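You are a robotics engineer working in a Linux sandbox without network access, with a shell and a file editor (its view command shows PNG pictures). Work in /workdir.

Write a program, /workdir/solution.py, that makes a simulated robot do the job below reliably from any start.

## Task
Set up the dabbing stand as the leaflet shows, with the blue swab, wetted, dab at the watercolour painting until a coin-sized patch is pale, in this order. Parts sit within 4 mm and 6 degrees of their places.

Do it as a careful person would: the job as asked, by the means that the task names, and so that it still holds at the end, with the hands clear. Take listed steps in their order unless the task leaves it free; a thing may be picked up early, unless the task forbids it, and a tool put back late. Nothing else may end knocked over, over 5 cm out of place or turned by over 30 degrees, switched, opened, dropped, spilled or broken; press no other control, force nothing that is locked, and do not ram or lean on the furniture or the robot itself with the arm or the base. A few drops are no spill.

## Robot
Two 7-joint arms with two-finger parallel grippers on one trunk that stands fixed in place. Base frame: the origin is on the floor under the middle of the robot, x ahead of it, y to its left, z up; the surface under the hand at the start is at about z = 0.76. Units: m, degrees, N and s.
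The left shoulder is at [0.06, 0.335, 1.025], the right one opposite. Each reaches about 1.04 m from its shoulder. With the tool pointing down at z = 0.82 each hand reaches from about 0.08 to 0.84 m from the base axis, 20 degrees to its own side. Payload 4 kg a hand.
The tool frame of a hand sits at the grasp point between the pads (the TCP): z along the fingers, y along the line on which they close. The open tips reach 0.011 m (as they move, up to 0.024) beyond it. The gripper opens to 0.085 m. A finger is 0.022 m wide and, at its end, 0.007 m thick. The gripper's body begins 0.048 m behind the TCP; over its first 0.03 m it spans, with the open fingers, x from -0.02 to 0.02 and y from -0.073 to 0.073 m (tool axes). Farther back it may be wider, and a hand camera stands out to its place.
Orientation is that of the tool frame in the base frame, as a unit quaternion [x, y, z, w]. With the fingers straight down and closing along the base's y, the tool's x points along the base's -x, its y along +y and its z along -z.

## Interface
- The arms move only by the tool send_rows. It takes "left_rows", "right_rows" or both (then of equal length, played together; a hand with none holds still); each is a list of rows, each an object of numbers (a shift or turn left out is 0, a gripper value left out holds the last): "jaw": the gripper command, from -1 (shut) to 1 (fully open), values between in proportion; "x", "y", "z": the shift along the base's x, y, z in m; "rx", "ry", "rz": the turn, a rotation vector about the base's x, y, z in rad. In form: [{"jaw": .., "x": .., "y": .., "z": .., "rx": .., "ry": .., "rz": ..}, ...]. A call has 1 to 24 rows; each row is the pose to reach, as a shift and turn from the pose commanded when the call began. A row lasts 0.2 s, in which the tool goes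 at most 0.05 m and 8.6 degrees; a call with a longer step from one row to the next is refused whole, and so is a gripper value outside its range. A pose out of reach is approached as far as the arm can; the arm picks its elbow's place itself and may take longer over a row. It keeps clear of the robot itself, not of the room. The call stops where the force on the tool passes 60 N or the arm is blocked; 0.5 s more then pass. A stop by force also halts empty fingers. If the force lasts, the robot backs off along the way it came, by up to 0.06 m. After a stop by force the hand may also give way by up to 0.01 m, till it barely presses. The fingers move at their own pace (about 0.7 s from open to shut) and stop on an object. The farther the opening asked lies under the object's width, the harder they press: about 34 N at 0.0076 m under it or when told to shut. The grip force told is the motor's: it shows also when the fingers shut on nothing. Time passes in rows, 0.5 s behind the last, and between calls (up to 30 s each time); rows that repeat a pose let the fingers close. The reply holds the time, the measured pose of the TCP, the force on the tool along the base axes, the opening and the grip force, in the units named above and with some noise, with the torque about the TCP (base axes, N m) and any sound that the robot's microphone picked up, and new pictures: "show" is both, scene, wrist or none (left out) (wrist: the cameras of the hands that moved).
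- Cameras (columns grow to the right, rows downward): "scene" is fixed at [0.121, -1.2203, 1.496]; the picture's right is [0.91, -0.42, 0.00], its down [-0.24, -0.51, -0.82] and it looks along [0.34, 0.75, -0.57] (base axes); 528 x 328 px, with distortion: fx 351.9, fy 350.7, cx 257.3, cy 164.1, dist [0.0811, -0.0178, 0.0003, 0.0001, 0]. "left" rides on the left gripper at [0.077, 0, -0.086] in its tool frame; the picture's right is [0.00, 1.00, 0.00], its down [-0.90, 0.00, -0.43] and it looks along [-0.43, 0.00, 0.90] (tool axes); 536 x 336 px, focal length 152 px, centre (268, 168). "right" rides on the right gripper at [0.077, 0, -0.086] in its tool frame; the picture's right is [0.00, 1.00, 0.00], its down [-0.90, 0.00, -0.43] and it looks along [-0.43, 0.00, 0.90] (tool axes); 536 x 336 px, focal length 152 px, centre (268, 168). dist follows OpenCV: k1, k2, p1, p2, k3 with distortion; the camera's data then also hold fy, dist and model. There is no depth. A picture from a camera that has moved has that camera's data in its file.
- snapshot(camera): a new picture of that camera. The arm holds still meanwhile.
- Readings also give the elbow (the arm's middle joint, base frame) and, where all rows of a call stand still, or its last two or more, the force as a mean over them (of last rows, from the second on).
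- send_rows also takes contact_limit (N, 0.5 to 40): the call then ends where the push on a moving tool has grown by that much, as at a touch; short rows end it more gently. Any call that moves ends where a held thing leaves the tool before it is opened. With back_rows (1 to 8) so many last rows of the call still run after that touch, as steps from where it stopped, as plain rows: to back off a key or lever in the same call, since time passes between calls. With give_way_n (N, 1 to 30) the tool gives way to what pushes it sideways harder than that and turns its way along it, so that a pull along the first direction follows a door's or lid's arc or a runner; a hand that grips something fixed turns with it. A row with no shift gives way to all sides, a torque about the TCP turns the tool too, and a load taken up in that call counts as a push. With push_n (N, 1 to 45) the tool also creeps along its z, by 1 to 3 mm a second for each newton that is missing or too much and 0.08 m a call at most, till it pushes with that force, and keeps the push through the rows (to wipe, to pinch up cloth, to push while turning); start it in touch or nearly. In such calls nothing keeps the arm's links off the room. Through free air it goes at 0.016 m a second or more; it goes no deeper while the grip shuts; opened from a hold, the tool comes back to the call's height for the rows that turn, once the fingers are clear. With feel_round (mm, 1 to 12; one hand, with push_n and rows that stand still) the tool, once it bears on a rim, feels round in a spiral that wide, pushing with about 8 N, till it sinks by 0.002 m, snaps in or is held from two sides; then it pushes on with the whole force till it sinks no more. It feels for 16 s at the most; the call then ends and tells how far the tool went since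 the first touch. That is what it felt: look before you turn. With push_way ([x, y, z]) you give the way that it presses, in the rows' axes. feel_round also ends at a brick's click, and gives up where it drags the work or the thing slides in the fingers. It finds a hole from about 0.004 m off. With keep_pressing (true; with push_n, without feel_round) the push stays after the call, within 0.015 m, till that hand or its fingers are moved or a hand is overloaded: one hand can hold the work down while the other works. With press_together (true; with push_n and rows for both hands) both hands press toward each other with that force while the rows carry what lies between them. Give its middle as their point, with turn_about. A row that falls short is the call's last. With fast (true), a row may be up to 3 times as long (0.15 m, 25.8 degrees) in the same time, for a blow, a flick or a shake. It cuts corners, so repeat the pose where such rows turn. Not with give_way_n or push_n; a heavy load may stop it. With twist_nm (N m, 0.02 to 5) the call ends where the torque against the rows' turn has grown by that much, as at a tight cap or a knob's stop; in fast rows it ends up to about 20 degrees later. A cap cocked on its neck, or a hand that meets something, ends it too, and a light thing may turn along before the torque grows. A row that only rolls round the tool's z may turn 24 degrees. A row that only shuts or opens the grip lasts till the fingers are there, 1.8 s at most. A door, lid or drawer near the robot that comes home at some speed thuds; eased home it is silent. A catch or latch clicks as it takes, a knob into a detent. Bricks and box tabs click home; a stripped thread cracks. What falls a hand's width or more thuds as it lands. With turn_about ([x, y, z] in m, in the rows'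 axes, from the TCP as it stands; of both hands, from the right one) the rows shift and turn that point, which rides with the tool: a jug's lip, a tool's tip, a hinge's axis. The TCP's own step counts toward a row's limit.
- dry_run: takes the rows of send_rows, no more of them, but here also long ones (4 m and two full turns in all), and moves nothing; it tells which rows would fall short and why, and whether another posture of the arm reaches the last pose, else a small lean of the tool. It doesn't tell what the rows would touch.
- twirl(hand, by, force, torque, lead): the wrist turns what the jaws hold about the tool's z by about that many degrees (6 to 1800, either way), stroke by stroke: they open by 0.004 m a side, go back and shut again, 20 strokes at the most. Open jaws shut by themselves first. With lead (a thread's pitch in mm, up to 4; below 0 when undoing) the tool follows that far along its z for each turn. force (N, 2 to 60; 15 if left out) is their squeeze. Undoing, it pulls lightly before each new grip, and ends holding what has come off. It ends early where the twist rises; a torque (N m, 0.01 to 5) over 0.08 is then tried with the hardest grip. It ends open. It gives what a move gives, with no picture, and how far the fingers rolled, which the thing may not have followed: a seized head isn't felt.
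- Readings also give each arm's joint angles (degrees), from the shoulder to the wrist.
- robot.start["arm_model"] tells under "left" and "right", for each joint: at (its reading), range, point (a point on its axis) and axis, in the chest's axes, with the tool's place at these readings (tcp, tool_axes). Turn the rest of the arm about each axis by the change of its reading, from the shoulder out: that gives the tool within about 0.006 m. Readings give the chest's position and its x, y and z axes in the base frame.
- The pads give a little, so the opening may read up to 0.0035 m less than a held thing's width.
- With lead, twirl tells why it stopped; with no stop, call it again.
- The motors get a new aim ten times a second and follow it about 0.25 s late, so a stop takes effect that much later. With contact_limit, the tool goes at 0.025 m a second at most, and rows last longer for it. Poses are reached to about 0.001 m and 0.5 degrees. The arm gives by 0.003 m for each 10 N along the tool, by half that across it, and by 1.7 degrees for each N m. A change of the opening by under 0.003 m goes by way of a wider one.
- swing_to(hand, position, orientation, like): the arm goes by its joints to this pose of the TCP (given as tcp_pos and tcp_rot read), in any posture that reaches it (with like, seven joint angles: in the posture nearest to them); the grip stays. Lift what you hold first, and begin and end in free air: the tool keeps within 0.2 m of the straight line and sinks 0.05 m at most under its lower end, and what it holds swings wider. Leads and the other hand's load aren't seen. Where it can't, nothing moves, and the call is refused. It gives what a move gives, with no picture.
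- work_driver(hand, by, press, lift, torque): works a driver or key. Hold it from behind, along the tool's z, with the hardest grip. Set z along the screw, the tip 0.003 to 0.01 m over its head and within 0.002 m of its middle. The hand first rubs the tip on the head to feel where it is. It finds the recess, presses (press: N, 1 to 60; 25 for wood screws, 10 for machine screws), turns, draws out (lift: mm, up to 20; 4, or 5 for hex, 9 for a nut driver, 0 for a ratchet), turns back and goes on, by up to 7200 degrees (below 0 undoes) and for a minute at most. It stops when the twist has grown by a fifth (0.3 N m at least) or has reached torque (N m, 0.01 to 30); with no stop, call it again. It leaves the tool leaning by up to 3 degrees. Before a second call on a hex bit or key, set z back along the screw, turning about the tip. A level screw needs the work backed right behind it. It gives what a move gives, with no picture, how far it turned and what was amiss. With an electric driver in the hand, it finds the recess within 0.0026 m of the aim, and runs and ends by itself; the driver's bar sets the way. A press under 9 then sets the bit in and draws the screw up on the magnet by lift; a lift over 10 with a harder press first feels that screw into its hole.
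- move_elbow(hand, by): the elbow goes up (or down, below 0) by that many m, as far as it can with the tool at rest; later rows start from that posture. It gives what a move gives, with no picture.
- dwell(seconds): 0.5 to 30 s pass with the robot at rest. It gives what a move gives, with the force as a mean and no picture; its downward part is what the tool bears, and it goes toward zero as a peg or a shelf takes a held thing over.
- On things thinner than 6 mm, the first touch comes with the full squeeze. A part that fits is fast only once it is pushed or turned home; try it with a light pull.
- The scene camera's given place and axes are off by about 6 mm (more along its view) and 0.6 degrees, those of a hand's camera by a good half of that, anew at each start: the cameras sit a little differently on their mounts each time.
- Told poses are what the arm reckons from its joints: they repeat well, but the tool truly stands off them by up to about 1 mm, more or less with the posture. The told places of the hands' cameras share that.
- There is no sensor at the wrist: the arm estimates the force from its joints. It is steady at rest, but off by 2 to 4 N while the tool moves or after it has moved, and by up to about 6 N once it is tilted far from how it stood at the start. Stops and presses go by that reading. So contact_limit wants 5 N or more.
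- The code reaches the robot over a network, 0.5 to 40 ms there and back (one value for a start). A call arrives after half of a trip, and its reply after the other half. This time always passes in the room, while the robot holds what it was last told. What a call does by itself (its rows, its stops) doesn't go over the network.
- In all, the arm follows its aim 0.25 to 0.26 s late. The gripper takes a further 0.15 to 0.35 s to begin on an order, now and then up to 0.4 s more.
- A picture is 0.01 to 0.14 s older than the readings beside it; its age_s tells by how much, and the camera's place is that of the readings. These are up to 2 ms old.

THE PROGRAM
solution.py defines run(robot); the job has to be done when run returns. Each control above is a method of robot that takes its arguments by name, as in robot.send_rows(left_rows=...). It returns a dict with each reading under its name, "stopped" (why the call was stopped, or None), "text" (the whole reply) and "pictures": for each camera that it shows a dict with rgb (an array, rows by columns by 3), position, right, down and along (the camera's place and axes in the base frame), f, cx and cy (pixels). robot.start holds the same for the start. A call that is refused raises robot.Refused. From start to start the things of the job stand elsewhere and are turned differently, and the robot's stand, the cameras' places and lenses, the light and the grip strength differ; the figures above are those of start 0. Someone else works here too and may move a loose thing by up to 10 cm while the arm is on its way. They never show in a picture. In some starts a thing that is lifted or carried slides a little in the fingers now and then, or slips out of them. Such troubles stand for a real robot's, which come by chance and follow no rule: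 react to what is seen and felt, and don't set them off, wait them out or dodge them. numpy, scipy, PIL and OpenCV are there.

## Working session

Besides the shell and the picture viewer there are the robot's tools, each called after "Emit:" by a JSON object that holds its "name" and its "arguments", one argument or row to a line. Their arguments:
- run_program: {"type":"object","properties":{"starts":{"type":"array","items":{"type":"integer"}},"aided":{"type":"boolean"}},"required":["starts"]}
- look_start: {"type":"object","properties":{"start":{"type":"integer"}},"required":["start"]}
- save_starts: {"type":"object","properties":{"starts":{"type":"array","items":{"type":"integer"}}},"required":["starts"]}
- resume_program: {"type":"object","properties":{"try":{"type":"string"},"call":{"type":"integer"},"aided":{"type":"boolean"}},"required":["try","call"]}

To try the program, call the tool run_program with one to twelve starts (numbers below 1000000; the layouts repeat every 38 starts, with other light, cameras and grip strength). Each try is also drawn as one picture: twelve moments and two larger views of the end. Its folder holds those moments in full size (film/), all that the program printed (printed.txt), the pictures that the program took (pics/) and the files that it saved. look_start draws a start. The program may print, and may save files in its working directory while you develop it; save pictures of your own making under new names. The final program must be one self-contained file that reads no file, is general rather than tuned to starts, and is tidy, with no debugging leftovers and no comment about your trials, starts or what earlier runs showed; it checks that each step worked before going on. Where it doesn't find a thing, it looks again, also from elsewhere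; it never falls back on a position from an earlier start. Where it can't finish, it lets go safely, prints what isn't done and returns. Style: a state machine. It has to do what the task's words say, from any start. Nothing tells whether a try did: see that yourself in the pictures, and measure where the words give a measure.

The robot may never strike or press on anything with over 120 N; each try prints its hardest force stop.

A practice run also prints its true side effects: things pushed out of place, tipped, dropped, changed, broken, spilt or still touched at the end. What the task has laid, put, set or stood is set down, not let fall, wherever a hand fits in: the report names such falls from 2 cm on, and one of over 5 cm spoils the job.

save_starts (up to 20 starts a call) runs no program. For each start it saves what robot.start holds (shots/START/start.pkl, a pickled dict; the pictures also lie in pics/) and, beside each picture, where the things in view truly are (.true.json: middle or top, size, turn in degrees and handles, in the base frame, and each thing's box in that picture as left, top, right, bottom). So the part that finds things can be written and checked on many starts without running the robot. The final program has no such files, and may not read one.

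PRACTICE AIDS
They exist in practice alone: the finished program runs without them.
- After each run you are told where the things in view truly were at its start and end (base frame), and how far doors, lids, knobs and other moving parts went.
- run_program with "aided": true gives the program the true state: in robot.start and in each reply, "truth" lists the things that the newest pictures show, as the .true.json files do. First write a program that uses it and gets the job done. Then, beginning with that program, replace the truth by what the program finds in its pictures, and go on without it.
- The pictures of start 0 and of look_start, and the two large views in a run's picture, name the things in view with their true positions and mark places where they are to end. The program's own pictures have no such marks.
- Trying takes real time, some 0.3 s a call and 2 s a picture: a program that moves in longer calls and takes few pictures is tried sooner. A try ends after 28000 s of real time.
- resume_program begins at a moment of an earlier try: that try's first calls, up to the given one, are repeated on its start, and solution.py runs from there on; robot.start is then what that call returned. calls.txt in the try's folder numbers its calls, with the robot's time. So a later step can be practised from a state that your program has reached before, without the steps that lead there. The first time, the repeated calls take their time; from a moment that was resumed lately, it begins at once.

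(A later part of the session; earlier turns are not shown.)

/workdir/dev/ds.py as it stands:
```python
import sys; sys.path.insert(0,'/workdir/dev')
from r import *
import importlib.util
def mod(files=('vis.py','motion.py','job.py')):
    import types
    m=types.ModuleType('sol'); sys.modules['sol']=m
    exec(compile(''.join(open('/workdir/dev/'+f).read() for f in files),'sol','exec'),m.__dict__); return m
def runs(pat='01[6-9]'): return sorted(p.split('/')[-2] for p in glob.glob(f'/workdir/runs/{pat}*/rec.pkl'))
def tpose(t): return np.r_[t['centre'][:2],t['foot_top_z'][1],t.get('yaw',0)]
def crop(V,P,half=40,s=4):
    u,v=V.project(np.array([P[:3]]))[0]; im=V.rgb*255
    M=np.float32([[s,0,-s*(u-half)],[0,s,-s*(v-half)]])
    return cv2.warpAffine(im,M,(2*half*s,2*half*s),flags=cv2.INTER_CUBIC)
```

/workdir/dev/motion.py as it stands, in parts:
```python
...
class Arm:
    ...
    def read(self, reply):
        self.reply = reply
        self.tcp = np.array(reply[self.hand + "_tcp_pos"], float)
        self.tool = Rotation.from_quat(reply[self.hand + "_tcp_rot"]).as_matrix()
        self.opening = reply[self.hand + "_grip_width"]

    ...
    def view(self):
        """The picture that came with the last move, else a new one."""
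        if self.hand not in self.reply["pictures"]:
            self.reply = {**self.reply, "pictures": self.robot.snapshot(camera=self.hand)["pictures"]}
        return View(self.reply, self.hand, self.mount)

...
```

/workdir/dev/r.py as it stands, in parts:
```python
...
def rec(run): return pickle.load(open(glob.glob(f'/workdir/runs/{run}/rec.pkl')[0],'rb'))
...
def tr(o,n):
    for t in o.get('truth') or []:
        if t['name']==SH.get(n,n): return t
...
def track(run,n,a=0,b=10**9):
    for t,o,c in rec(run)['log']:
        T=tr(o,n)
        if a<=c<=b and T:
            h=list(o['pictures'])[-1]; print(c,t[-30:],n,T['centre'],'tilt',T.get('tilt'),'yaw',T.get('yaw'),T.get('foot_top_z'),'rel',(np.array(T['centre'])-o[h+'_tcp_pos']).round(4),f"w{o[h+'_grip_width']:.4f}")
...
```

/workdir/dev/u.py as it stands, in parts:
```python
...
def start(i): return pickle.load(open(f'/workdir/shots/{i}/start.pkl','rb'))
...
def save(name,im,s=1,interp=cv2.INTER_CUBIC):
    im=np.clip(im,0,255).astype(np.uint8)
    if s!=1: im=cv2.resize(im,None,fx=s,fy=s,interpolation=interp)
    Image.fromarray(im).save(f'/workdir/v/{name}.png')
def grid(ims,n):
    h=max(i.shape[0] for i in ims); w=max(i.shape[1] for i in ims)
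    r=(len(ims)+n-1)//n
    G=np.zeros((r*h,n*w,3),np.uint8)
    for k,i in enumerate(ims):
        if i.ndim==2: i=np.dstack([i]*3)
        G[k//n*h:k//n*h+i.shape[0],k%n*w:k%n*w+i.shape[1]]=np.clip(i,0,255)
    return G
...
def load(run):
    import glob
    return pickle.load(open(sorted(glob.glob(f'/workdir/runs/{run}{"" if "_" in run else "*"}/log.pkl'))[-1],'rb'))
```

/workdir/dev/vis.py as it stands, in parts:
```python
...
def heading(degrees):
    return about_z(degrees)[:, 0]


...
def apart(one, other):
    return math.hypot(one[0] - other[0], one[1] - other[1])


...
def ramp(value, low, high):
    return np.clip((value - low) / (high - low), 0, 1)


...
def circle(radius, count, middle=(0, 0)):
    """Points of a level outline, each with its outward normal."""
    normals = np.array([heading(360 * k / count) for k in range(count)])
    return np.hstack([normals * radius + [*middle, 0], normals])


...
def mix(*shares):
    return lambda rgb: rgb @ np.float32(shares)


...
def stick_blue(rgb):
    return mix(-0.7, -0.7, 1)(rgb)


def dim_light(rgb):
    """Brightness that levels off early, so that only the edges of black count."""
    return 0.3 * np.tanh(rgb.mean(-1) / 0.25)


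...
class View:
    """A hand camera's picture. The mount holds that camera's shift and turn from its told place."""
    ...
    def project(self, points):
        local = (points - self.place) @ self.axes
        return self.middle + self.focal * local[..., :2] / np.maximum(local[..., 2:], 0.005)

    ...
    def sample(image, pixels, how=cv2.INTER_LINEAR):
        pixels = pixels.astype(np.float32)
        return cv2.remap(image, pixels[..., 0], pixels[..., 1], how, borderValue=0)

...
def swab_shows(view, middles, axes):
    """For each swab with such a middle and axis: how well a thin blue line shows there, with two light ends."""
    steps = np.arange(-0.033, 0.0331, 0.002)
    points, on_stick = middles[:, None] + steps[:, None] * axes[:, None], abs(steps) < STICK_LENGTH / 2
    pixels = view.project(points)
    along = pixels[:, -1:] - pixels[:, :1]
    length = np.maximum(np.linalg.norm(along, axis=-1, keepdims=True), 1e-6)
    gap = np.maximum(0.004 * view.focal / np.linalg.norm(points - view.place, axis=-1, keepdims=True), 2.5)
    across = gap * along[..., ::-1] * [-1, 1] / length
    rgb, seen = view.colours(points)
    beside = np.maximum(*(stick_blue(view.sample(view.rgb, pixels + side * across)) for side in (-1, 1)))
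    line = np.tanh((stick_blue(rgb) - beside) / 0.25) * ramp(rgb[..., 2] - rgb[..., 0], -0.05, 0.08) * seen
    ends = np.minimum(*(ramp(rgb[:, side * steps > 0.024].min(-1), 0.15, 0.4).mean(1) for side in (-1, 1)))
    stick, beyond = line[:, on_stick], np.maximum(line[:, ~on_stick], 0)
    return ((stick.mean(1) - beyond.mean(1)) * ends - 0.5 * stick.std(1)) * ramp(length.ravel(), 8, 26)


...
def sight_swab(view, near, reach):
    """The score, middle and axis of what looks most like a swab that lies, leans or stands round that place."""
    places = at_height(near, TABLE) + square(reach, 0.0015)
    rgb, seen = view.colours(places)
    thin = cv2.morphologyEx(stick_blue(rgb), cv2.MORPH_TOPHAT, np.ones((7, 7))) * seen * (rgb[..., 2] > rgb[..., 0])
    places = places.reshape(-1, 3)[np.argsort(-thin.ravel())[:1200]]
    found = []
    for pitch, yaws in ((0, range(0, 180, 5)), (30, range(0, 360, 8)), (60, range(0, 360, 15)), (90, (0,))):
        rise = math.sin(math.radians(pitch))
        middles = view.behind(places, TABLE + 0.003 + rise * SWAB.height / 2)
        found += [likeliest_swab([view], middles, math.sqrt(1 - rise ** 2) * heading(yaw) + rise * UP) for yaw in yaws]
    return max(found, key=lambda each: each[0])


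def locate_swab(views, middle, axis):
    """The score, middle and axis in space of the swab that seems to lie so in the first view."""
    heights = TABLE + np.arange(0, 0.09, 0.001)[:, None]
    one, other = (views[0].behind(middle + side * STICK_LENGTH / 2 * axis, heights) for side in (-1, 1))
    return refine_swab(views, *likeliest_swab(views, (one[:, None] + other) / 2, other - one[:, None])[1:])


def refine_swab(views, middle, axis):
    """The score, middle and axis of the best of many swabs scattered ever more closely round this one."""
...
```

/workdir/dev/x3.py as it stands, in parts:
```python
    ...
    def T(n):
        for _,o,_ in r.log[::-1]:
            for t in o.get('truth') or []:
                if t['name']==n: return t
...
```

View /workdir/v/a.png

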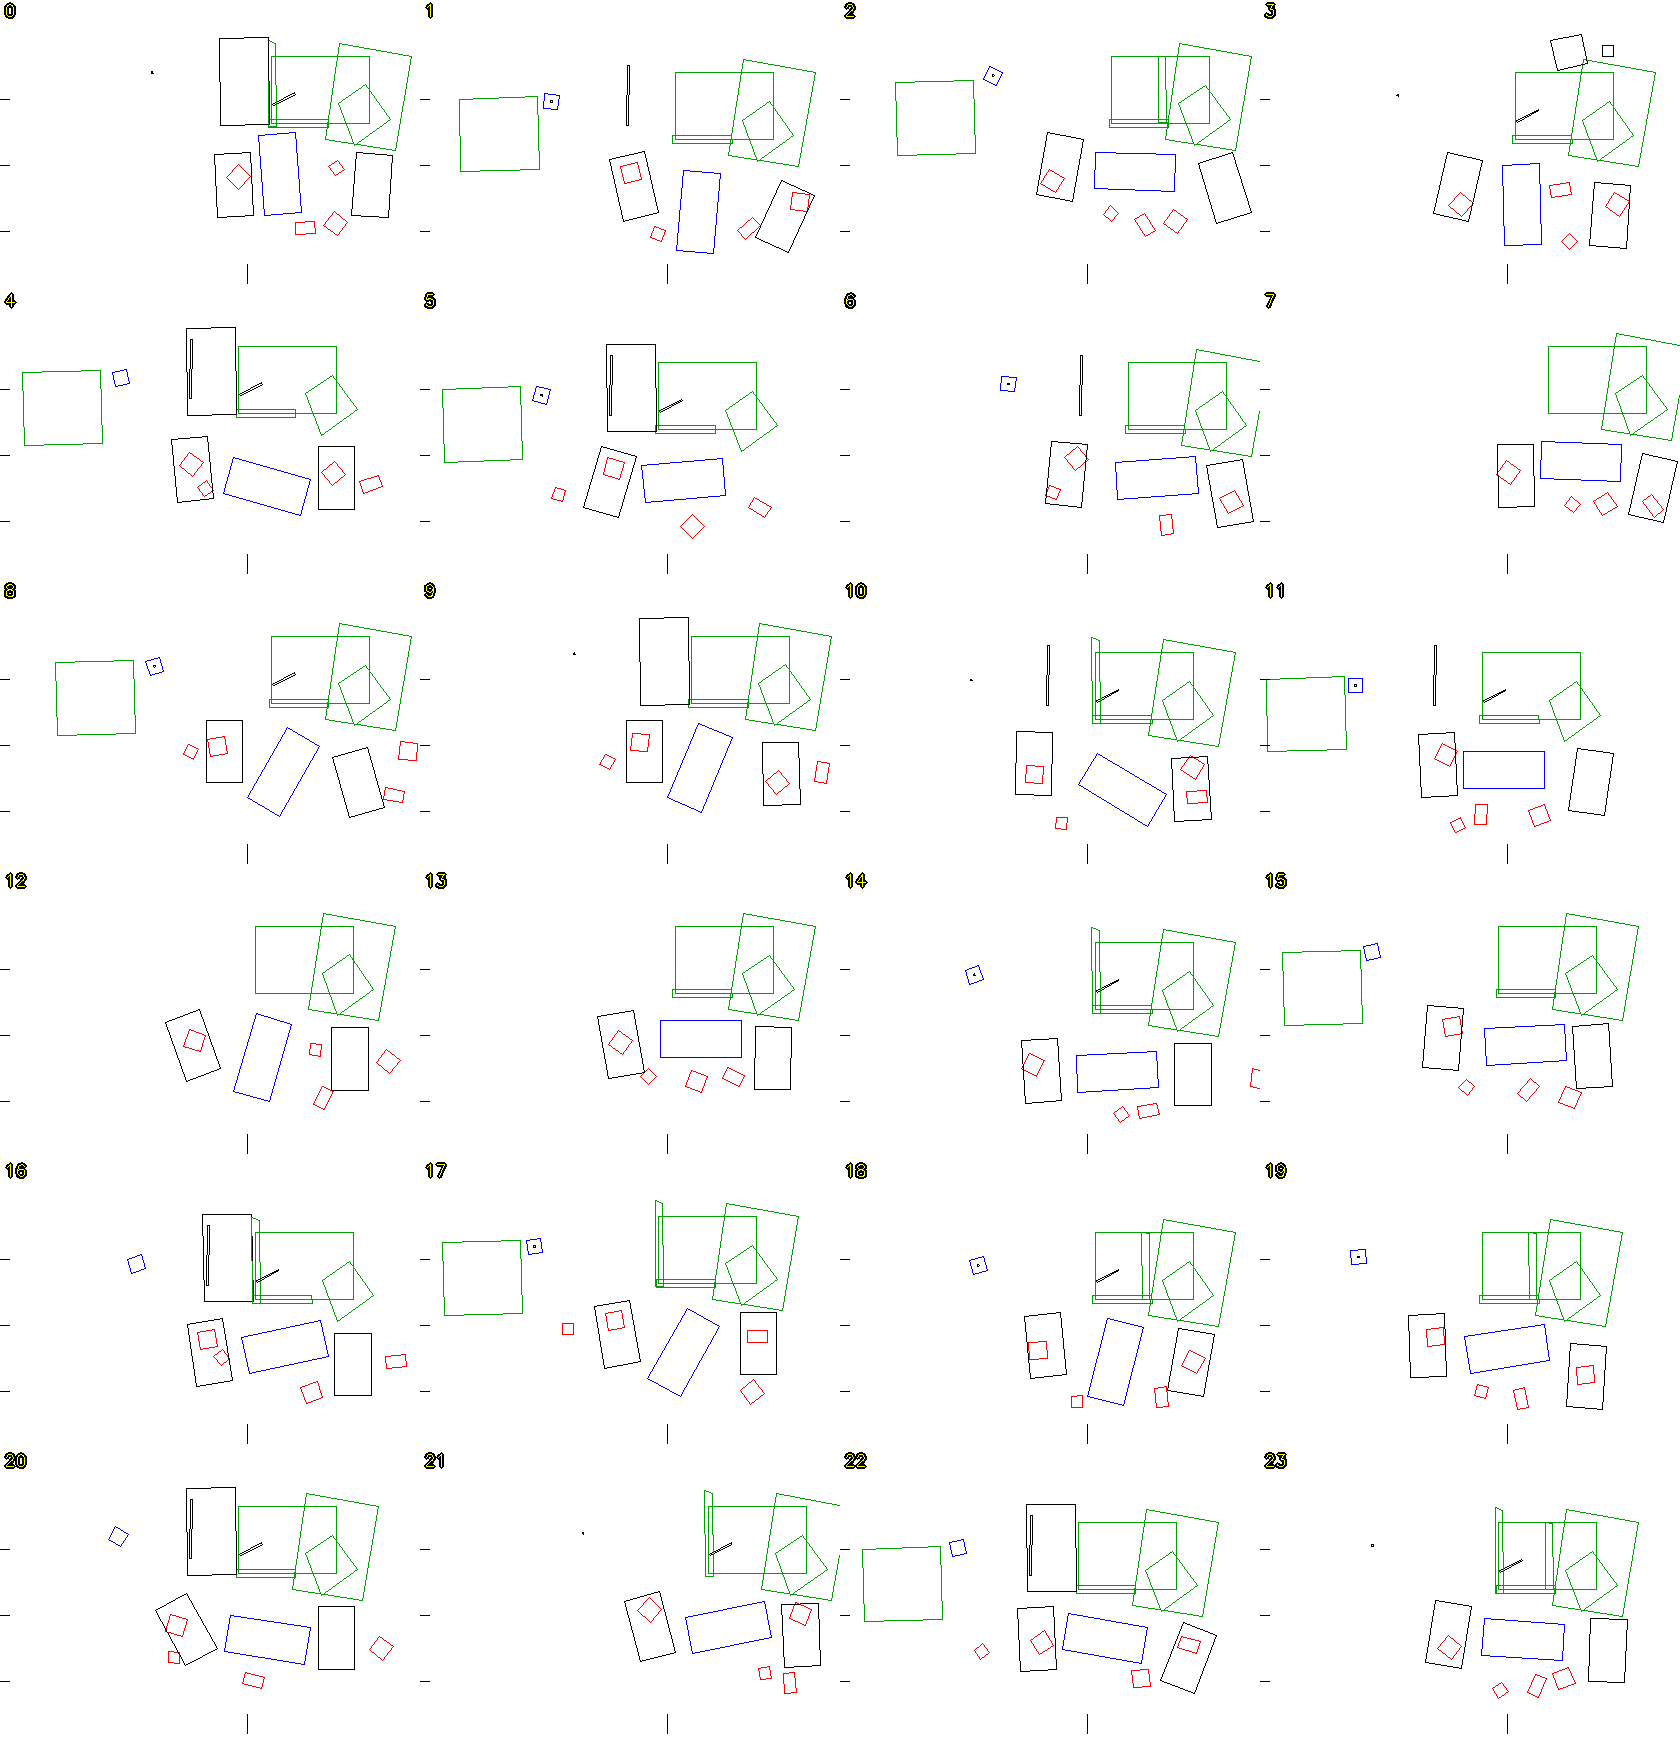

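```bash
cd /workdir/dev; python3 - <<'E'
from r import *
for run,a,b in (('021_start12',55,89),('021_start4',55,88),('021_start13',106,145)):
    R=rec(run); print(run)
    last=None
    for i,c in enumerate(R['calls']):
        if a<=i<=b and c[0]=='dry_run':
            t=c[4].replace('\n',' ')
            if t!=last: print(i,t[:260])
            last=t
    track(run,'swab',a,a+8)
E
python3 - <<'E'
import pickle
s=pickle.load(open('/workdir/shots/3/start.pkl','rb'))
for j in s['arm_model']['left']['joints'] if 'joints' in s['arm_model']['left'] else [s['arm_model']['left']]: print(j)
E
```

```text
021_start12
65 left hand would fall short: row 2, 3, 4, 5, 6, 7, 8 (row 2: joint 6, 7 at its end (1 is at the shoulder); short by 0.078 m and 118.0 degrees; another posture of the arm reaches the last pose)
66 left hand would fall short: row 2, 3, 4, 5, 6, 7, 8 (row 2: joint 6, 7 at its end (1 is at the shoulder); short by 0.076 m and 113.0 degrees; another posture of the arm reaches the last pose)
67 left hand would fall short: row 2, 3, 4, 5, 6, 7, 8 (row 2: joint 6, 7 at its end (1 is at the shoulder); short by 0.08 m and 122.0 degrees; another posture of the arm reaches the last pose)
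68 left hand would fall short: row 2, 3, 4, 5, 6, 7, 8 (row 2: joint 6, 7 at its end (1 is at the shoulder); short by 0.073 m and 109.0 degrees; another posture of the arm reaches the last pose)
69 left hand would fall short: row 2, 3, 4, 5, 6, 7, 8 (row 2: joint 6, 7 at its end (1 is at the shoulder); short by 0.082 m and 127.0 degrees; another posture of the arm reaches the last pose)
70 left hand would fall short: row 2, 3, 4, 5, 6, 7, 8 (row 2: joint 6, 7 at its end (1 is at the shoulder); short by 0.071 m and 104.0 degrees; another posture of the arm reaches the last pose)
71 left hand would fall short: row 2, 3, 4, 5, 6, 7, 8 (row 2: joint 6, 7 at its end (1 is at the shoulder); short by 0.069 m and 100.0 degrees; another posture of the arm reaches the last pose)
72 left hand would fall short: row 2, 3, 4, 5, 6, 7, 8 (row 2: joint 6, 7 at its end (1 is at the shoulder); short by 0.085 m and 132.0 degrees; another posture of the arm reaches the last pose)
73 left hand would fall short: row 2, 3, 4, 5, 6, 7, 8 (row 2: joint 6, 7 at its end (1 is at the shoulder); short by 0.088 m and 136.0 degrees; another posture of the arm reaches the last pose)
77 every row is in reach
58 er_swab/find_swab/look_at/look swab [0.691, 0.35, 0.762] tilt 90 yaw -68.0 [0.76, 0.765] rel [ 0.028   0.0108 -0.1176] w0.0851
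59 er_swab/find_swab/look_at/look swab [0.691, 0.35, 0.762] tilt 90 yaw -68.0 [0.76, 0.765] rel [ 0.0115  0.0065 -0.1184] w0.0851
60 er_swab/find_swab/look_at/look swab [0.691, 0.35, 0.762] tilt 90 yaw -68.0 [0.76, 0.765] rel [ 0.0122  0.0066 -0.1179] w0.0851
021_start4
65 left hand would fall short: row 2, 3, 4, 5, 6, 7, 8 (row 2: joint 6, 7 at its end (1 is at the shoulder); short by 0.071 m and 109.0 degrees; another posture of the arm reaches the last pose)
66 left hand would fall short: row 2, 3, 4, 5, 6, 7, 8 (row 2: joint 6, 7 at its end (1 is at the shoulder); short by 0.074 m and 114.0 degrees; another posture of the arm reaches the last pose)
67 left hand would fall short: row 2, 3, 4, 5, 6, 7, 8 (row 2: joint 6, 7 at its end (1 is at the shoulder); short by 0.07 m and 104.0 degrees; another posture of the arm reaches the last pose)
68 left hand would fall short: row 2, 3, 4, 5, 6, 7, 8 (row 2: joint 6, 7 at its end (1 is at the shoulder); short by 0.067 m and 100.0 degrees; another posture of the arm reaches the last pose)
69 left hand would fall short: row 2, 3, 4, 5, 6, 7, 8 (row 2: joint 6, 7 at its end (1 is at the shoulder); short by 0.076 m and 118.0 degrees; another posture of the arm reaches the last pose)
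70 left hand would fall short: row 2, 3, 4, 5, 6, 7, 8 (row 2: joint 6, 7 at its end (1 is at the shoulder); short by 0.065 m and 96.0 degrees; another posture of the arm reaches the last pose)
71 left hand would fall short: row 2, 3, 4, 5, 6, 7, 8 (row 2: joint 6, 7 at its end (1 is at the shoulder); short by 0.078 m and 124.0 degrees; another posture of the arm reaches the last pose)
72 left hand would fall short: row 2, 3, 4, 5, 6, 7, 8 (row 2: joint 6, 7 at its end (1 is at the shoulder); short by 0.063 m and 91.0 degrees; another posture of the arm reaches the last pose)
73 left hand would fall short: row 2, 3, 4, 5, 6, 7, 8 (row 2: joint 6, 7 at its end (1 is at the shoulder); short by 0.081 m and 128.0 degrees; another posture of the arm reaches the last pose)
77 every row is in reach
58 er_swab/find_swab/look_at/look swab [0.666, 0.379, 0.762] tilt 90 yaw -62.0 [0.76, 0.765] rel [ 0.0246  0.0126 -0.1176] w0.0852
59 er_swab/find_swab/look_at/look swab [0.666, 0.379, 0.762] tilt 90 yaw -62.0 [0.76, 0.765] rel [ 0.0116  0.0076 -0.1176] w0.0852
60 er_swab/find_swab/look_at/look swab [0.666, 0.379, 0.762] tilt 90 yaw -62.0 [0.76, 0.765] rel [ 0.0114  0.008  -0.1179] w0.0852
021_start13
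125 right hand would fall short: row 2, 3, 4, 5, 6, 7, 8 (row 2: joint 6, 7 at its end (1 is at the shoulder); short by 0.064 m and 92.0 degrees; another posture of the arm reaches the last pose)
126 right hand would fall short: row 2, 3, 4, 5, 6, 7, 8 (row 2: joint 6, 7 at its end (1 is at the shoulder); short by 0.067 m and 96.0 degrees; another posture of the arm reaches the last pose)
127 right hand would fall short: row 2, 3, 4, 5, 6, 7, 8 (row 2: joint 6, 7 at its end (1 is at the shoulder); short by 0.069 m and 101.0 degrees; another posture of the arm reaches the last pose)
137 every row is in reach
111 er_swab/find_swab/look_at/look swab [0.795, -0.098, 0.765] tilt 90 yaw 12.0 [0.761, 0.769] rel [ 0.0082 -0.0313 -0.1143] w0.0853
112 er_swab/find_swab/look_at/look swab [0.795, -0.098, 0.765] tilt 90 yaw 12.0 [0.761, 0.769] rel [ 0.0085  0.0041 -0.1152] w0.0853
113 er_swab/find_swab/look_at/look swab [0.795, -0.098, 0.765] tilt 90 yaw 12.0 [0.761, 0.769] rel [ 0.0666  0.0344 -0.1155] w0.0853
{'at': [0.38, 14.13, -30.44, 80.83, 7.08, 86.9, 149.58], 'range': [[-175.0, 175.0], [-126.0, 126.0], [-175.0, 175.0], [2.0, 145.0], [-175.0, 175.0], [-117.0, 117.0], [-175.0, 175.0]], 'point': [[0.06, 0.33, -0.1284], [0.06, 0.3354, 0.0], [0.1114, 0.3414, 0.204], [0.1596, 0.3356, 0.4088], [0.3359, 0.2247, 0.3985], [0.427, 0.1709, 0.3929], [0.427, 0.1706, 0.2254]], 'axis': [[0.0, 0.0, -1.0], [0.0066, 1.0, 0.0], [0.2441, -0.0016, 0.9698], [0.497, 0.8589, -0.1237], [0.861, -0.5059, -0.0532], [0.5065, 0.8622, -0.0006], [0.0005, -0.001, -1.0]], 'slides': [False, False, False, False, False, False, False], 'tcp': [0.4271, 0.1705, 0.0834], 'tool_axes': [[-1.0, 0.0002, -0.0005], [0.0002, 1.0, -0.001], [0.0005, -0.001, -1.0]]}
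```

```bash
cd /workdir/dev; python3 - <<'E'
from ds import *
S=mod()
R=rec('021_start7')
ims=[]
for t,o,c in R['log']:
    if 206<=c<=230:
        h=list(o['pictures'])[-1]; V=S.View(o,h,R['mount'][h]); T=tr(o,'swab')
        if not T: continue
        P=np.array(T['centre'])
        sc=S.swab_shows(V,P[None],np.array([[0,0,1.]]))[0]
        s2=S.sight_swab(V,P,0.2)
        print(c,h,np.round(o[h+'_tcp_pos'],3),P,T['tilt'],round(sc,2),round(s2[0],2),s2[1],s2[2])
        ims.append(lab(crop(V,P,35,4),c))
save('a',grid(ims,5))
E
```

```text
211 right [ 0.752 -0.177  0.88 ] [ 0.751 -0.178  0.797] 0 0.04 0.21 [ 0.7667 -0.0216  0.7815] [-0.7647 -0.4066  0.5   ]
212 right [ 0.8   -0.012  0.881] [ 0.751 -0.178  0.797] 0 -0.1 0.32 [ 0.8664 -0.1108  0.763 ] [0.9962 0.0872 0.    ]
213 right [ 0.706 -0.073  0.88 ] [ 0.751 -0.178  0.797] 0 0.01 0.42 [ 0.775  -0.1001  0.7815] [0.7912 0.3522 0.5   ]
214 right [ 0.8   -0.178  0.88 ] [ 0.751 -0.178  0.797] 0 0.49 0.4 [ 0.7501 -0.177   0.8   ] [0. 0. 1.]
215 right [ 0.757 -0.181  0.88 ] [ 0.751 -0.178  0.797] 0 -0.01 0.17 [ 0.741  -0.0265  0.7815] [-0.623  -0.6016  0.5   ]
216 right [ 0.741 -0.188  0.88 ] [ 0.751 -0.178  0.797] 0 -0.02 0.23 [ 0.8408 -0.1048  0.795 ] [-0.483   0.1294  0.866 ]
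217 right [ 0.8  -0.09  0.88] [ 0.751 -0.178  0.797] 0 0.65 0.59 [ 0.7495 -0.1745  0.8   ] [0. 0. 1.]
218 right [ 0.8   -0.105  0.88 ] [ 0.751 -0.178  0.797] 0 0.8 0.82 [ 0.7495 -0.1768  0.8   ] [0. 0. 1.]
219 right [ 0.729 -0.141  0.88 ] [ 0.751 -0.178  0.797] 0 0.0 0.52 [ 0.72  -0.04   0.795] [-0.483  -0.1294  0.866 ]
220 right [ 0.701 -0.091  0.88 ] [ 0.751 -0.178  0.797] 0 0.02 0.27 [ 0.8145 -0.1099  0.763 ] [0.9962 0.0872 0.    ]
221 right [ 0.759 -0.107  0.88 ] [ 0.751 -0.178  0.797] 0 0.71 0.62 [ 0.7487 -0.1769  0.8   ] [0. 0. 1.]
222 right [ 0.724 -0.125  0.88 ] [ 0.751 -0.178  0.797] 0 -0.03 0.31 [ 0.6455 -0.3086  0.7815] [-0.623   0.6016  0.5   ]
223 right [ 0.651 -0.178  0.88 ] [ 0.751 -0.178  0.797] 0 -0.09 0.15 [ 0.6583 -0.0247  0.7815] [-0.7006 -0.509   0.5   ]
224 right [ 0.645 -0.3    0.88 ] [ 0.751 -0.178  0.797] 0 0.04 0.31 [ 0.6296 -0.1205  0.7815] [-0.623  -0.6016  0.5   ]
225 right [ 0.646 -0.3    0.88 ] [ 0.751 -0.178  0.797] 0 0.0 0.12 [ 0.603  -0.3565  0.763 ] [0.9659 0.2588 0.    ]
226 right [ 0.701 -0.264  0.879] [ 0.751 -0.178  0.797] 0 0.03 0.27 [ 0.7752 -0.1702  0.795 ] [-0.483  -0.1294  0.866 ]
227 right [ 0.8   -0.264  0.88 ] [ 0.751 -0.178  0.797] 0 0.75 0.86 [ 0.7487 -0.1797  0.8   ] [0. 0. 1.]
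228 right [ 0.8   -0.096  0.88 ] [ 0.751 -0.178  0.797] 0 0.76 0.77 [ 0.7496 -0.1773  0.8   ] [0. 0. 1.]
229 right [ 0.728 -0.133  0.88 ] [ 0.751 -0.178  0.797] 0 -0.01 0.34 [ 0.8174 -0.0962  0.795 ] [-0.3536  0.3536  0.866 ]
```

View /workdir/v/a.png

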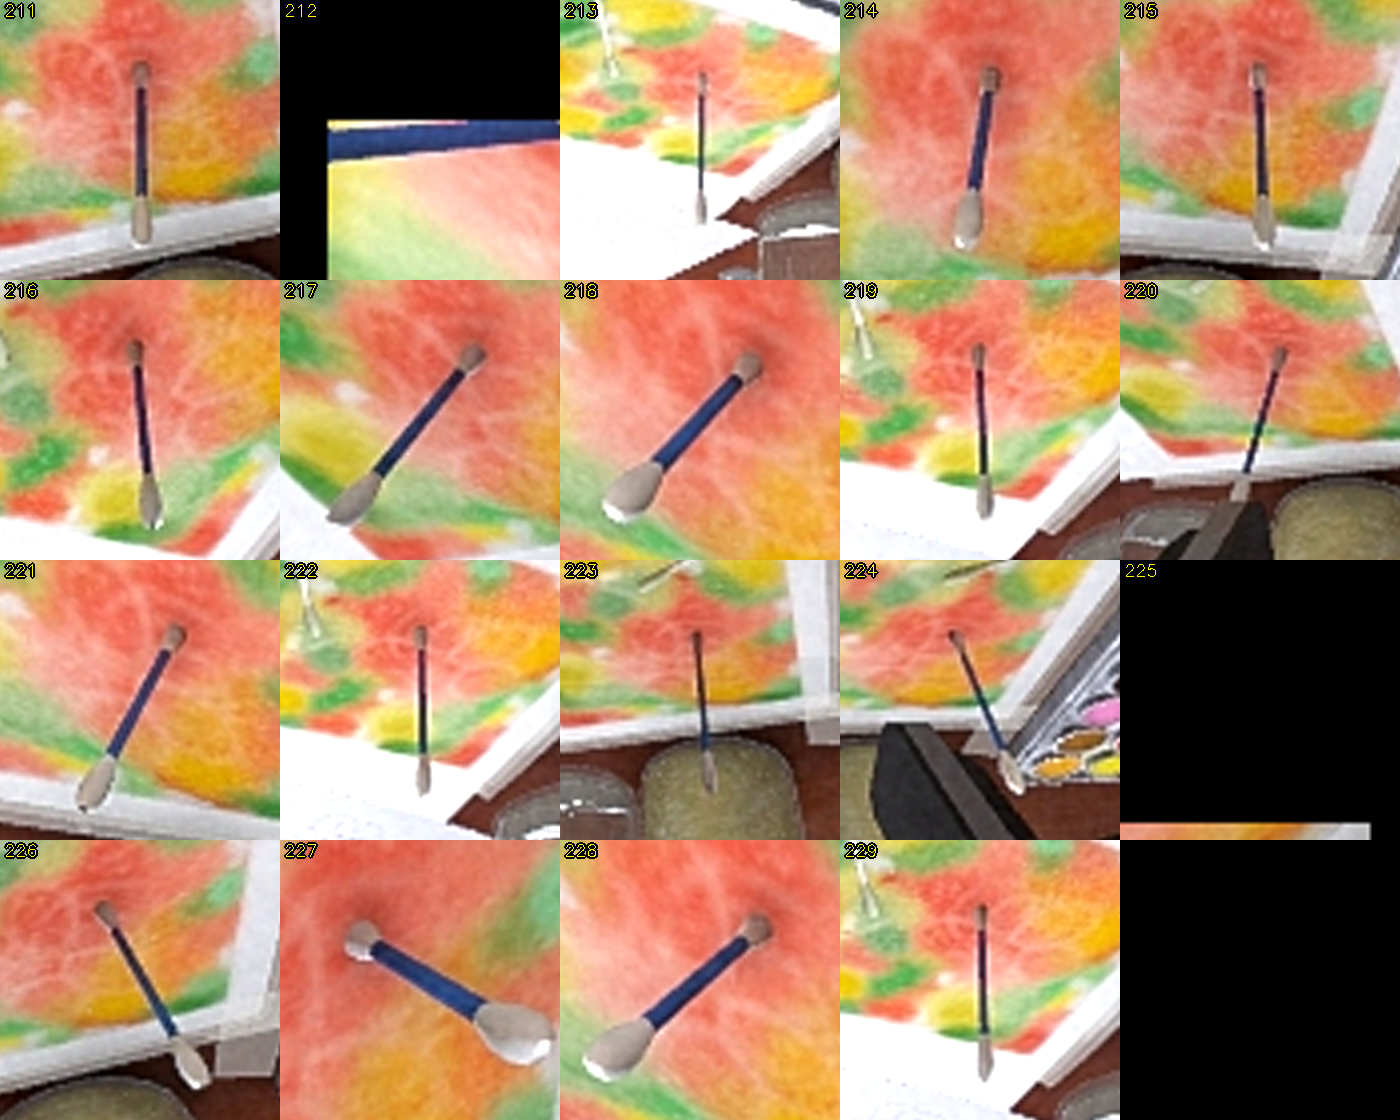

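```bash
cd /workdir/dev; cp vis.py vis_021.py; python3 - <<'E'
s=open('vis.py').read()
old='''    beside = np.maximum(*(stick_blue(view.sample(view.rgb, pixels + side * across)) for side in (-1, 1)))
    line = np.tanh((stick_blue(rgb) - beside) / 0.25) * ramp(rgb[..., 2] - rgb[..., 0], -0.05, 0.08) * seen
'''
new='''    sides = np.array([view.sample(view.rgb, pixels + side * across) for side in (-1, 1)])
    line = np.tanh((stick_blue(rgb) - stick_blue(sides).max(0)) / 0.25) * bluish(rgb, sides.mean(0)) * seen
'''
assert old in s; s=s.replace(old,new)
old='''def dim_light(rgb):'''
new='''def bluish(rgb, around):
    """How blue a thin line is, allowing for the red that bleeds into it from around."""
    cool = mix(-1, 0, 1)
    return ramp(cool(rgb) - 0.5 * np.minimum(cool(around), 0), -0.05, 0.08)


def dim_light(rgb):'''
s=s.replace(old,new)
old='''    thin = cv2.morphologyEx(stick_blue(rgb), cv2.MORPH_TOPHAT, np.ones((7, 7))) * seen * (rgb[..., 2] > rgb[..., 0])
'''
new='''    thin = cv2.morphologyEx(stick_blue(rgb), cv2.MORPH_TOPHAT, np.ones((7, 7))) * bluish(rgb, cv2.blur(rgb, (9, 9)))
'''
assert old in s; s=s.replace(old,new)
s=s.replace("np.argsort(-thin.ravel())","np.argsort(-(thin * seen).ravel())")
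open('vis.py','w').write(s)
E
cat > t26.py <<'E'
from ds import *
from multiprocessing import Pool
def work(a):
    run,f=a
    S=mod((f,'motion.py','job.py')); R=rec(run); out=[]
    for t,o,c in R['log']:
        if 'look_at' not in t and 'find_swab' not in t: continue
        h=list(o['pictures'])[-1]; V=S.View(o,h,R['mount'][h]); T=tr(o,'swab')
        if not T: continue
        P=np.array(T['centre']); u=V.project(P[None])[0]
        if not(30<u[0]<506 and 25<u[1]<310) or not V.free[int(u[1]),int(u[0])]: continue
        s=S.sight_swab(V,np.array(o[h+'_tcp_pos']),0.2)
        e=np.linalg.norm(V.project(s[1][None])[0]-u)
        out.append((run,c,T['tilt'],np.linalg.norm(P-V.place),s[0],e))
    return out
if __name__=='__main__':
    rs=runs('02[0-9]')
    with Pool(4) as p:
        A=sum(p.map(work,[(r,'vis_021.py') for r in rs]),[]); B=sum(p.map(work,[(r,'vis.py') for r in rs]),[])
    for a,b in zip(A,B):
        if a[5]>6 or b[5]>6: print(a[:3],f'd{a[3]:.2f} old {a[4]:.2f} e{a[5]:.0f} new {b[4]:.2f} e{b[5]:.0f}')
    print(len(A),sum(a[5]<=6 for a in A),sum(a[5]<=6 for a in B),np.median([a[4] for a in A if a[5]<=6]),np.median([a[4] for a in B if a[5]<=6]))
E
nproc; time OMP_NUM_THREADS=1 python3 t26.py
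```

```text
2
('020_start13', 79, 1) d0.22 old 0.31 e76 new 0.45 e2
('020_start13', 89, 1) d0.20 old 0.21 e92 new 0.34 e4
('020_start13', 91, 1) d0.22 old 0.26 e76 new 0.43 e2
('020_start16', 66, 112) d0.49 old 0.06 e207 new 0.06 e207
('020_start16', 76, 112) d0.49 old 0.11 e198 new 0.11 e198
('020_start7', 93, 89) d0.32 old 0.27 e68 new 0.27 e68
('021_start12', 111, 88) d0.22 old 0.52 e1 new 0.39 e54
('021_start12', 112, 88) d0.21 old 0.60 e1 new 0.49 e6
('021_start12', 163, 25) d0.17 old 0.17 e144 new 0.35 e62
('021_start12', 165, 25) d0.26 old 0.25 e39 new 0.31 e117
('021_start12', 166, 25) d0.16 old 0.23 e156 new 0.40 e70
('021_start12', 167, 25) d0.21 old 0.45 e4 new 0.43 e160
('021_start12', 168, 25) d0.27 old 0.20 e56 new 0.23 e127
('021_start12', 169, 25) d0.19 old 0.26 e178 new 0.41 e114
('021_start12', 170, 25) d0.22 old 0.24 e250 new 0.33 e250
('021_start12', 171, 25) d0.30 old 0.23 e42 new 0.26 e36
('021_start12', 172, 25) d0.23 old 0.25 e183 new 0.35 e183
('021_start12', 173, 25) d0.25 old 0.19 e82 new 0.36 e114
('021_start12', 174, 25) d0.32 old 0.25 e119 new 0.30 e119
('021_start12', 178, 25) d0.18 old 0.15 e4 new 0.20 e125
('021_start12', 183, 25) d0.17 old 0.21 e139 new 0.24 e59
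('021_start12', 185, 25) d0.26 old 0.21 e38 new 0.36 e116
('021_start12', 186, 25) d0.17 old 0.22 e171 new 0.52 e117
('021_start12', 187, 25) d0.21 old 0.39 e1 new 0.50 e168
('021_start12', 188, 25) d0.28 old 0.22 e88 new 0.40 e105
('021_start12', 189, 25) d0.20 old 0.25 e179 new 0.42 e115
('021_start12', 191, 25) d0.17 old 0.14 e95 new 0.16 e154
('021_start12', 196, 25) d0.17 old 0.16 e147 new 0.38 e63
('021_start12', 197, 25) d0.21 old 0.35 e2 new 0.33 e244
('021_start12', 198, 25) d0.27 old 0.23 e37 new 0.25 e37
('021_start12', 199, 25) d0.19 old 0.19 e171 new 0.33 e113
('021_start12', 200, 25) d0.22 old 0.25 e244 new 0.42 e172
('021_start12', 201, 25) d0.29 old 0.24 e34 new 0.25 e34
('021_start12', 202, 25) d0.22 old 0.24 e169 new 0.31 e218
('021_start12', 203, 25) d0.26 old 0.19 e81 new 0.32 e211
('021_start12', 204, 25) d0.33 old 0.25 e34 new 0.29 e32
('021_start12', 205, 25) d0.25 old 0.23 e162 new 0.30 e162
('021_start12', 206, 25) d0.28 old 0.22 e74 new 0.28 e89
('021_start12', 207, 25) d0.34 old 0.28 e39 new 0.29 e39
('021_start13', 111, 90) d0.20 old 0.46 e6 new 0.68 e6
('021_start13', 112, 90) d0.20 old 0.18 e12 new 0.71 e0
('021_start13', 113, 90) d0.20 old 0.42 e9 new 0.62 e10
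('021_start13', 119, 90) d0.20 old 0.17 e10 new 0.66 e3
('021_start13', 120, 90) d0.20 old 0.55 e8 new 0.73 e5
('021_start13', 131, 90) d0.20 old 0.27 e12 new 0.71 e2
('021_start13', 132, 90) d0.20 old 0.37 e8 new 0.68 e7
('021_start4', 155, 120) d0.19 old 0.46 e6 new 0.63 e1
('021_start4', 156, 120) d0.21 old 0.46 e6 new 0.58 e0
('021_start4', 163, 120) d0.21 old 0.49 e7 new 0.54 e1
('021_start4', 168, 120) d0.19 old 0.38 e7 new 0.55 e1
('021_start4', 169, 120) d0.19 old 0.50 e6 new 0.64 e1
('021_start4', 170, 120) d0.21 old 0.47 e7 new 0.58 e1
('021_start7', 139, 8) d0.17 old 0.37 e8 new 0.73 e1
('021_start7', 211, 0) d0.16 old 0.20 e140 new 0.67 e1
('021_start7', 213, 0) d0.25 old 0.42 e50 new 0.54 e131
('021_start7', 215, 0) d0.16 old 0.17 e103 new 0.60 e5
('021_start7', 216, 0) d0.16 old 0.22 e135 new 0.59 e1
('021_start7', 219, 0) d0.19 old 0.35 e168 new 0.52 e4
('021_start7', 220, 0) d0.22 old 0.28 e52 new 0.41 e4
('021_start7', 222, 0) d0.21 old 0.29 e57 new 0.49 e1
('021_start7', 223, 0) d0.24 old 0.15 e164 new 0.20 e6
('021_start7', 226, 0) d0.20 old 0.31 e8 new 0.63 e2
('021_start7', 229, 0) d0.20 old 0.35 e92 new 0.52 e2
135 79 95 0.4634794592857361 0.5672019720077515
real	1m35.833s
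user	2m59.148s
sys	0m0.736s
```

```bash
cd /workdir/dev; cat > t27.py <<'E'
from ds import *
S=mod()
ims=[]
for run,cs in (('021_start12',(111,163,166,167,169,173,186,187,188,200)),('021_start7',(213,212)),('020_start7',(93,)),('021_start13',(113,111))):
  R=rec(run)
  for t,o,c in R['log']:
    if c in cs:
        h=list(o['pictures'])[-1]; V=S.View(o,h,R['mount'][h])
        s=S.sight_swab(V,np.array(o[h+'_tcp_pos']),0.2)
        im=crop(V,s[1],35,4); u0=V.project(s[1][None])[0]
        for k in(-0.037,-0.022,0.022,0.037):
            u=(V.project((s[1]+k*s[2])[None])[0]-u0+35)*4; cv2.circle(im,tuple(int(x) for x in u),3,(0,255,0),1)
        ims.append(lab(im,f'{c} {s[0]:.2f}'))
save('a',grid(ims,5))
E
python3 t27.py
```

```text
(no output)
```

View /workdir/v/a.png

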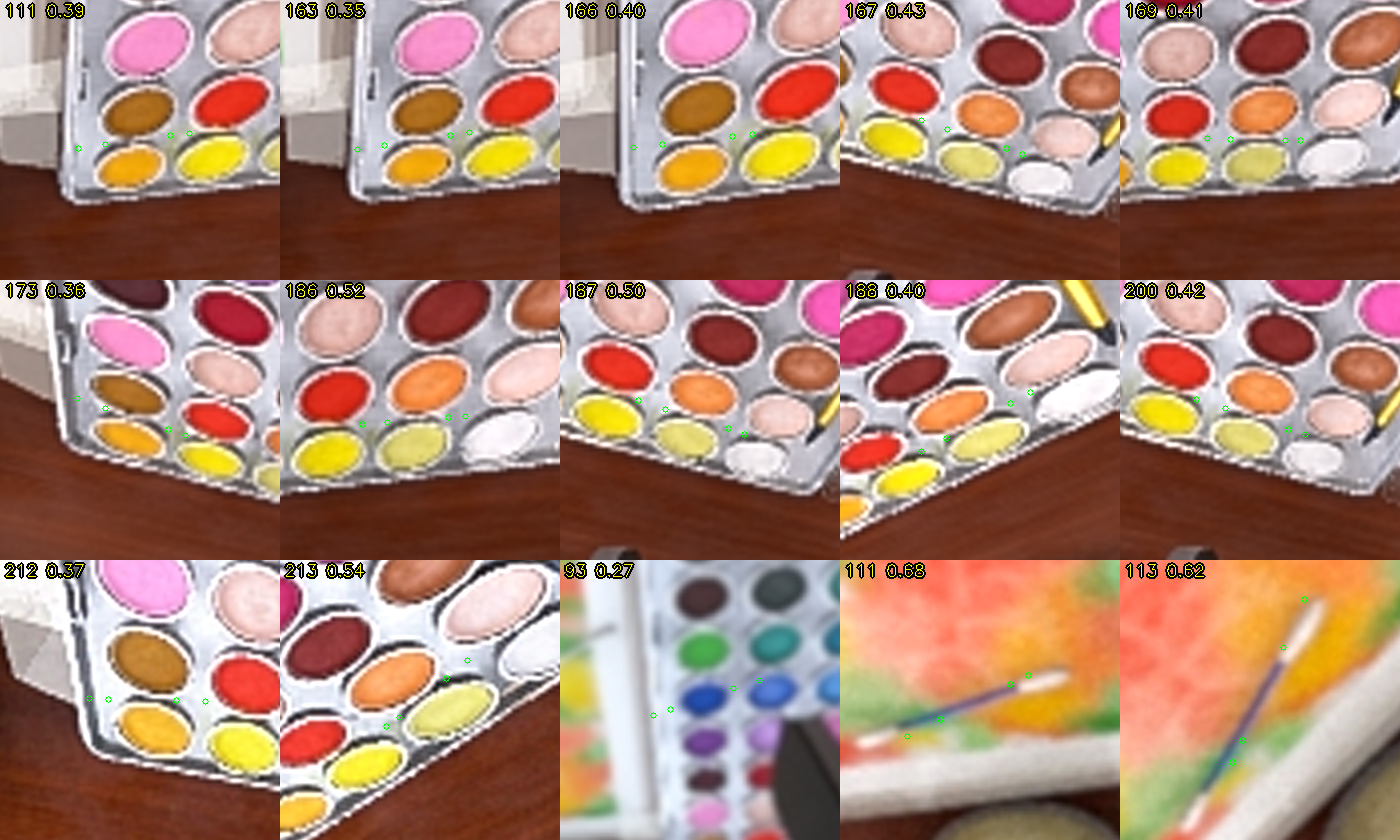

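```bash
cd /workdir/dev; cat > t28.py <<'E'
from ds import *
from multiprocessing import Pool
def work(run):
    S=mod(); R=rec(run); out=[]
    L=[(t,o,c) for t,o,c in R['log'] if 'look_at' in t or 'find_swab' in t]
    for (t,o,c),(t2,o2,c2) in zip(L,L[1:]):
        if c2!=c+1: continue
        h=list(o['pictures'])[-1]; T=tr(o,'swab')
        if not T or T['tilt']==25: continue
        P=np.array(T['centre'])
        Vs=[S.View(x,h,R['mount'][h]) for x in (o,o2)]
        if any(S.apart(x[h+'_tcp_pos'],P)>0.075 for x in (o,o2)) or np.linalg.norm(Vs[0].place-Vs[1].place)<0.08: continue
        s=max((S.locate_swab(p,*S.sight_swab(p[0],P,0.07)[1:]) for p in (Vs,Vs[::-1])),key=lambda e:e[0])
        e=s[1]-P; ax=e@s[2]
        out.append(f"{run} {c} tilt {T['tilt']} est {np.degrees(np.arccos(abs(s[2][2]))):.0f} score {s[0]:.2f} along {ax*1000:.1f} across {np.linalg.norm(e-ax*s[2])*1000:.1f}")
    return out
if __name__=='__main__':
    with Pool(2) as p: print('\n'.join(sum(p.map(work,runs('02[0-9]')),[])))
E
time OMP_NUM_THREADS=1 python3 t28.py
```

```text
020_start13 79 tilt 1 est 2 score 0.51 along 1.2 across 2.8
020_start13 91 tilt 1 est 1 score 0.47 along 0.2 across 2.2
021_start12 59 tilt 90 est 88 score 0.86 along 1.2 across 1.2
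021_start13 59 tilt 90 est 90 score 0.86 along -0.1 across 1.8
021_start13 112 tilt 90 est 85 score 0.69 along -1.0 across 8.0
021_start4 59 tilt 90 est 88 score 0.87 along -0.2 across 1.4
021_start7 59 tilt 90 est 88 score 0.75 along -0.3 across 1.8
021_start7 101 tilt 88 est 90 score 0.86 along -0.7 across 0.7
021_start7 140 tilt 8 est 12 score 0.80 along 0.6 across 0.7
021_start7 177 tilt 92 est 89 score 0.86 along 0.6 across 0.8
021_start7 215 tilt 0 est 4 score 0.62 along 0.5 across 0.6
021_start7 221 tilt 0 est 2 score 0.74 along -1.1 across 1.2
real	0m15.525s
user	0m20.394s
sys	0m0.687s
```

```bash
cd /workdir/dev; python3 r.py 021_start13 130 145 | cut -c1-220; cat > t29.py <<'E'
from ds import *
S=mod(); R=rec('021_start13')
O={c:o for t,o,c in R['log']}
ims=[]
for a,b in ((112,113),):
    h='right'; Vs=[S.View(O[c],h,R['mount'][h]) for c in (a,b)]; T=tr(O[a],'swab'); P=np.array(T['centre']); ax=S.heading(T['yaw']); print(T,[V.place for V in Vs])
    print('true',S.refine_swab(Vs,P,ax), [S.refine_swab([V],P,ax) for V in Vs])
    for p in (Vs,Vs[::-1]):
        s0=S.sight_swab(p[0],P,0.07); s=S.locate_swab(p,*s0[1:]); print(s0,s)
        for V in Vs:
            im=crop(V,P,35,5); u0=V.project(P[None])[0]
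            for (m,x),col in (((P,ax),(0,255,0)),(s[1:],(0,0,255))):
              for k in(-0.037,-0.022,0.022,0.037):
                u=(V.project((m+k*x)[None])[0]-u0+35)*5; cv2.circle(im,tuple(int(x) for x in u),3,col,1)
            ims.append(im)
save('a',grid(ims,4))
E
python3 t29.py
```

```text
130 243s recover_swab/find_swab/look_at/look r [ 0.7943 -0.1035  0.88  ] y-13 t24.9 w0.0853 F [-1. -1. -0.]   
131 246s recover_swab/find_swab/look_at/look r [ 0.7872 -0.1057  0.8798] y13 t25.0 w0.0853 F [-1.  0. -1.]   
132 249s recover_swab/find_swab/look_at/look r [ 0.729  -0.1358  0.88  ] y-68 t24.7 w0.0853 F [-2. -0. -1.]   
133 252s use/go_home/withdraw/go r [ 0.7289 -0.136   0.8898] y-68 t24.7 w0.0853 F [-1. -1.  1.]   
134 253s use/go_home/withdraw/go r [ 0.7137 -0.1442  0.9504] y-68 t24.7 w0.0853 F [ 0.  0. -1.]   
135 256s use/go_home/withdraw/go r [ 0.3998 -0.2204  1.0998] y-0 t0.1 w0.0853 F [ 1. -1. -1.]   
136 257s ver_swab/plan_swab_grasp/use/go_home r [ 0.4002 -0.22    1.0998] y-0 t0.1 w0.0853 F [-0. -2. -1.]   
137 dry settle/recover_swab/plan_swab_grasp/can_pass every row is in reach
138 262s settle/recover_swab/look r [ 0.7029 -0.1337  0.9501] y-142 t0.6 w0.0605 F [-0.  1. -0.]   
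139 264s settle/recover_swab/look r [ 0.7562 -0.1162  0.9151] y-142 t5.9 w0.0605 F [ 0. -1.  0.]   
140 267s settle/recover_swab/close_on_swab/go r [ 0.7575 -0.1168  0.8695] y-142 t5.9 w0.0205 F [ 0. -1. -1.] {'contact_limit': 8}  
141 270s settle/recover_swab/close_on_swab/go r [ 0.7574 -0.1161  0.839 ] y-142 t5.9 w0.0205 F [-1. -2.  1.] {'contact_limit': 6}  
142 271s ttle/recover_swab/close_on_swab/grip r [ 0.7571 -0.1161  0.8392] y-142 t6.1 w0.0000 F [ 0. -2. -0.] {'contact_limit': 40}  
143 273s ttle/recover_swab/close_on_swab/grip r [ 0.7571 -0.1161  0.8392] y-142 t6.1 w0.0200 F [-0. -2.  0.] {'contact_limit': 40}  
144 274s settle/recover_swab/close_on_swab/go r [ 0.757  -0.1164  0.899 ] y-142 t6.1 w0.0200 F [-1. -0. -2.]   
{'name': 'blue swab', 'centre': [0.795, -0.098, 0.765], 'size': [0.005, 0.005, 0.074], 'yaw': 12.0, 'tilt': 90, 'foot_top_z': [0.761, 0.769]} [array([ 0.6851, -0.1289,  0.9247]), array([ 0.6849, -0.037 ,  0.925 ])]
true (0.0, array([ 0.7881, -0.0977,  0.76  ]), array([0.9598, 0.2083, 0.1884])) [(0.0, array([ 0.7921, -0.1002,  0.7595]), array([ 0.9604,  0.2786, -0.0105])), (0.0, array([ 0.7927, -0.0965,  0.7606]), array([ 0.9962,  0.0863, -0.0101]))]
(0.7065250277519226, array([ 0.7959, -0.0956,  0.763 ]), array([-0.2588,  0.9659,  0.    ])) (0.6894731223583221, array([ 0.7995, -0.097 ,  0.7584]), array([-0.3099,  0.9475,  0.0794]))
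(0.7135350108146667, array([ 0.7833, -0.0848,  0.7815]), array([-0.5332,  0.6824,  0.5   ])) (0.573093593120575, array([ 0.7938, -0.0919,  0.7666]), array([-0.4948,  0.7663,  0.4098]))
```

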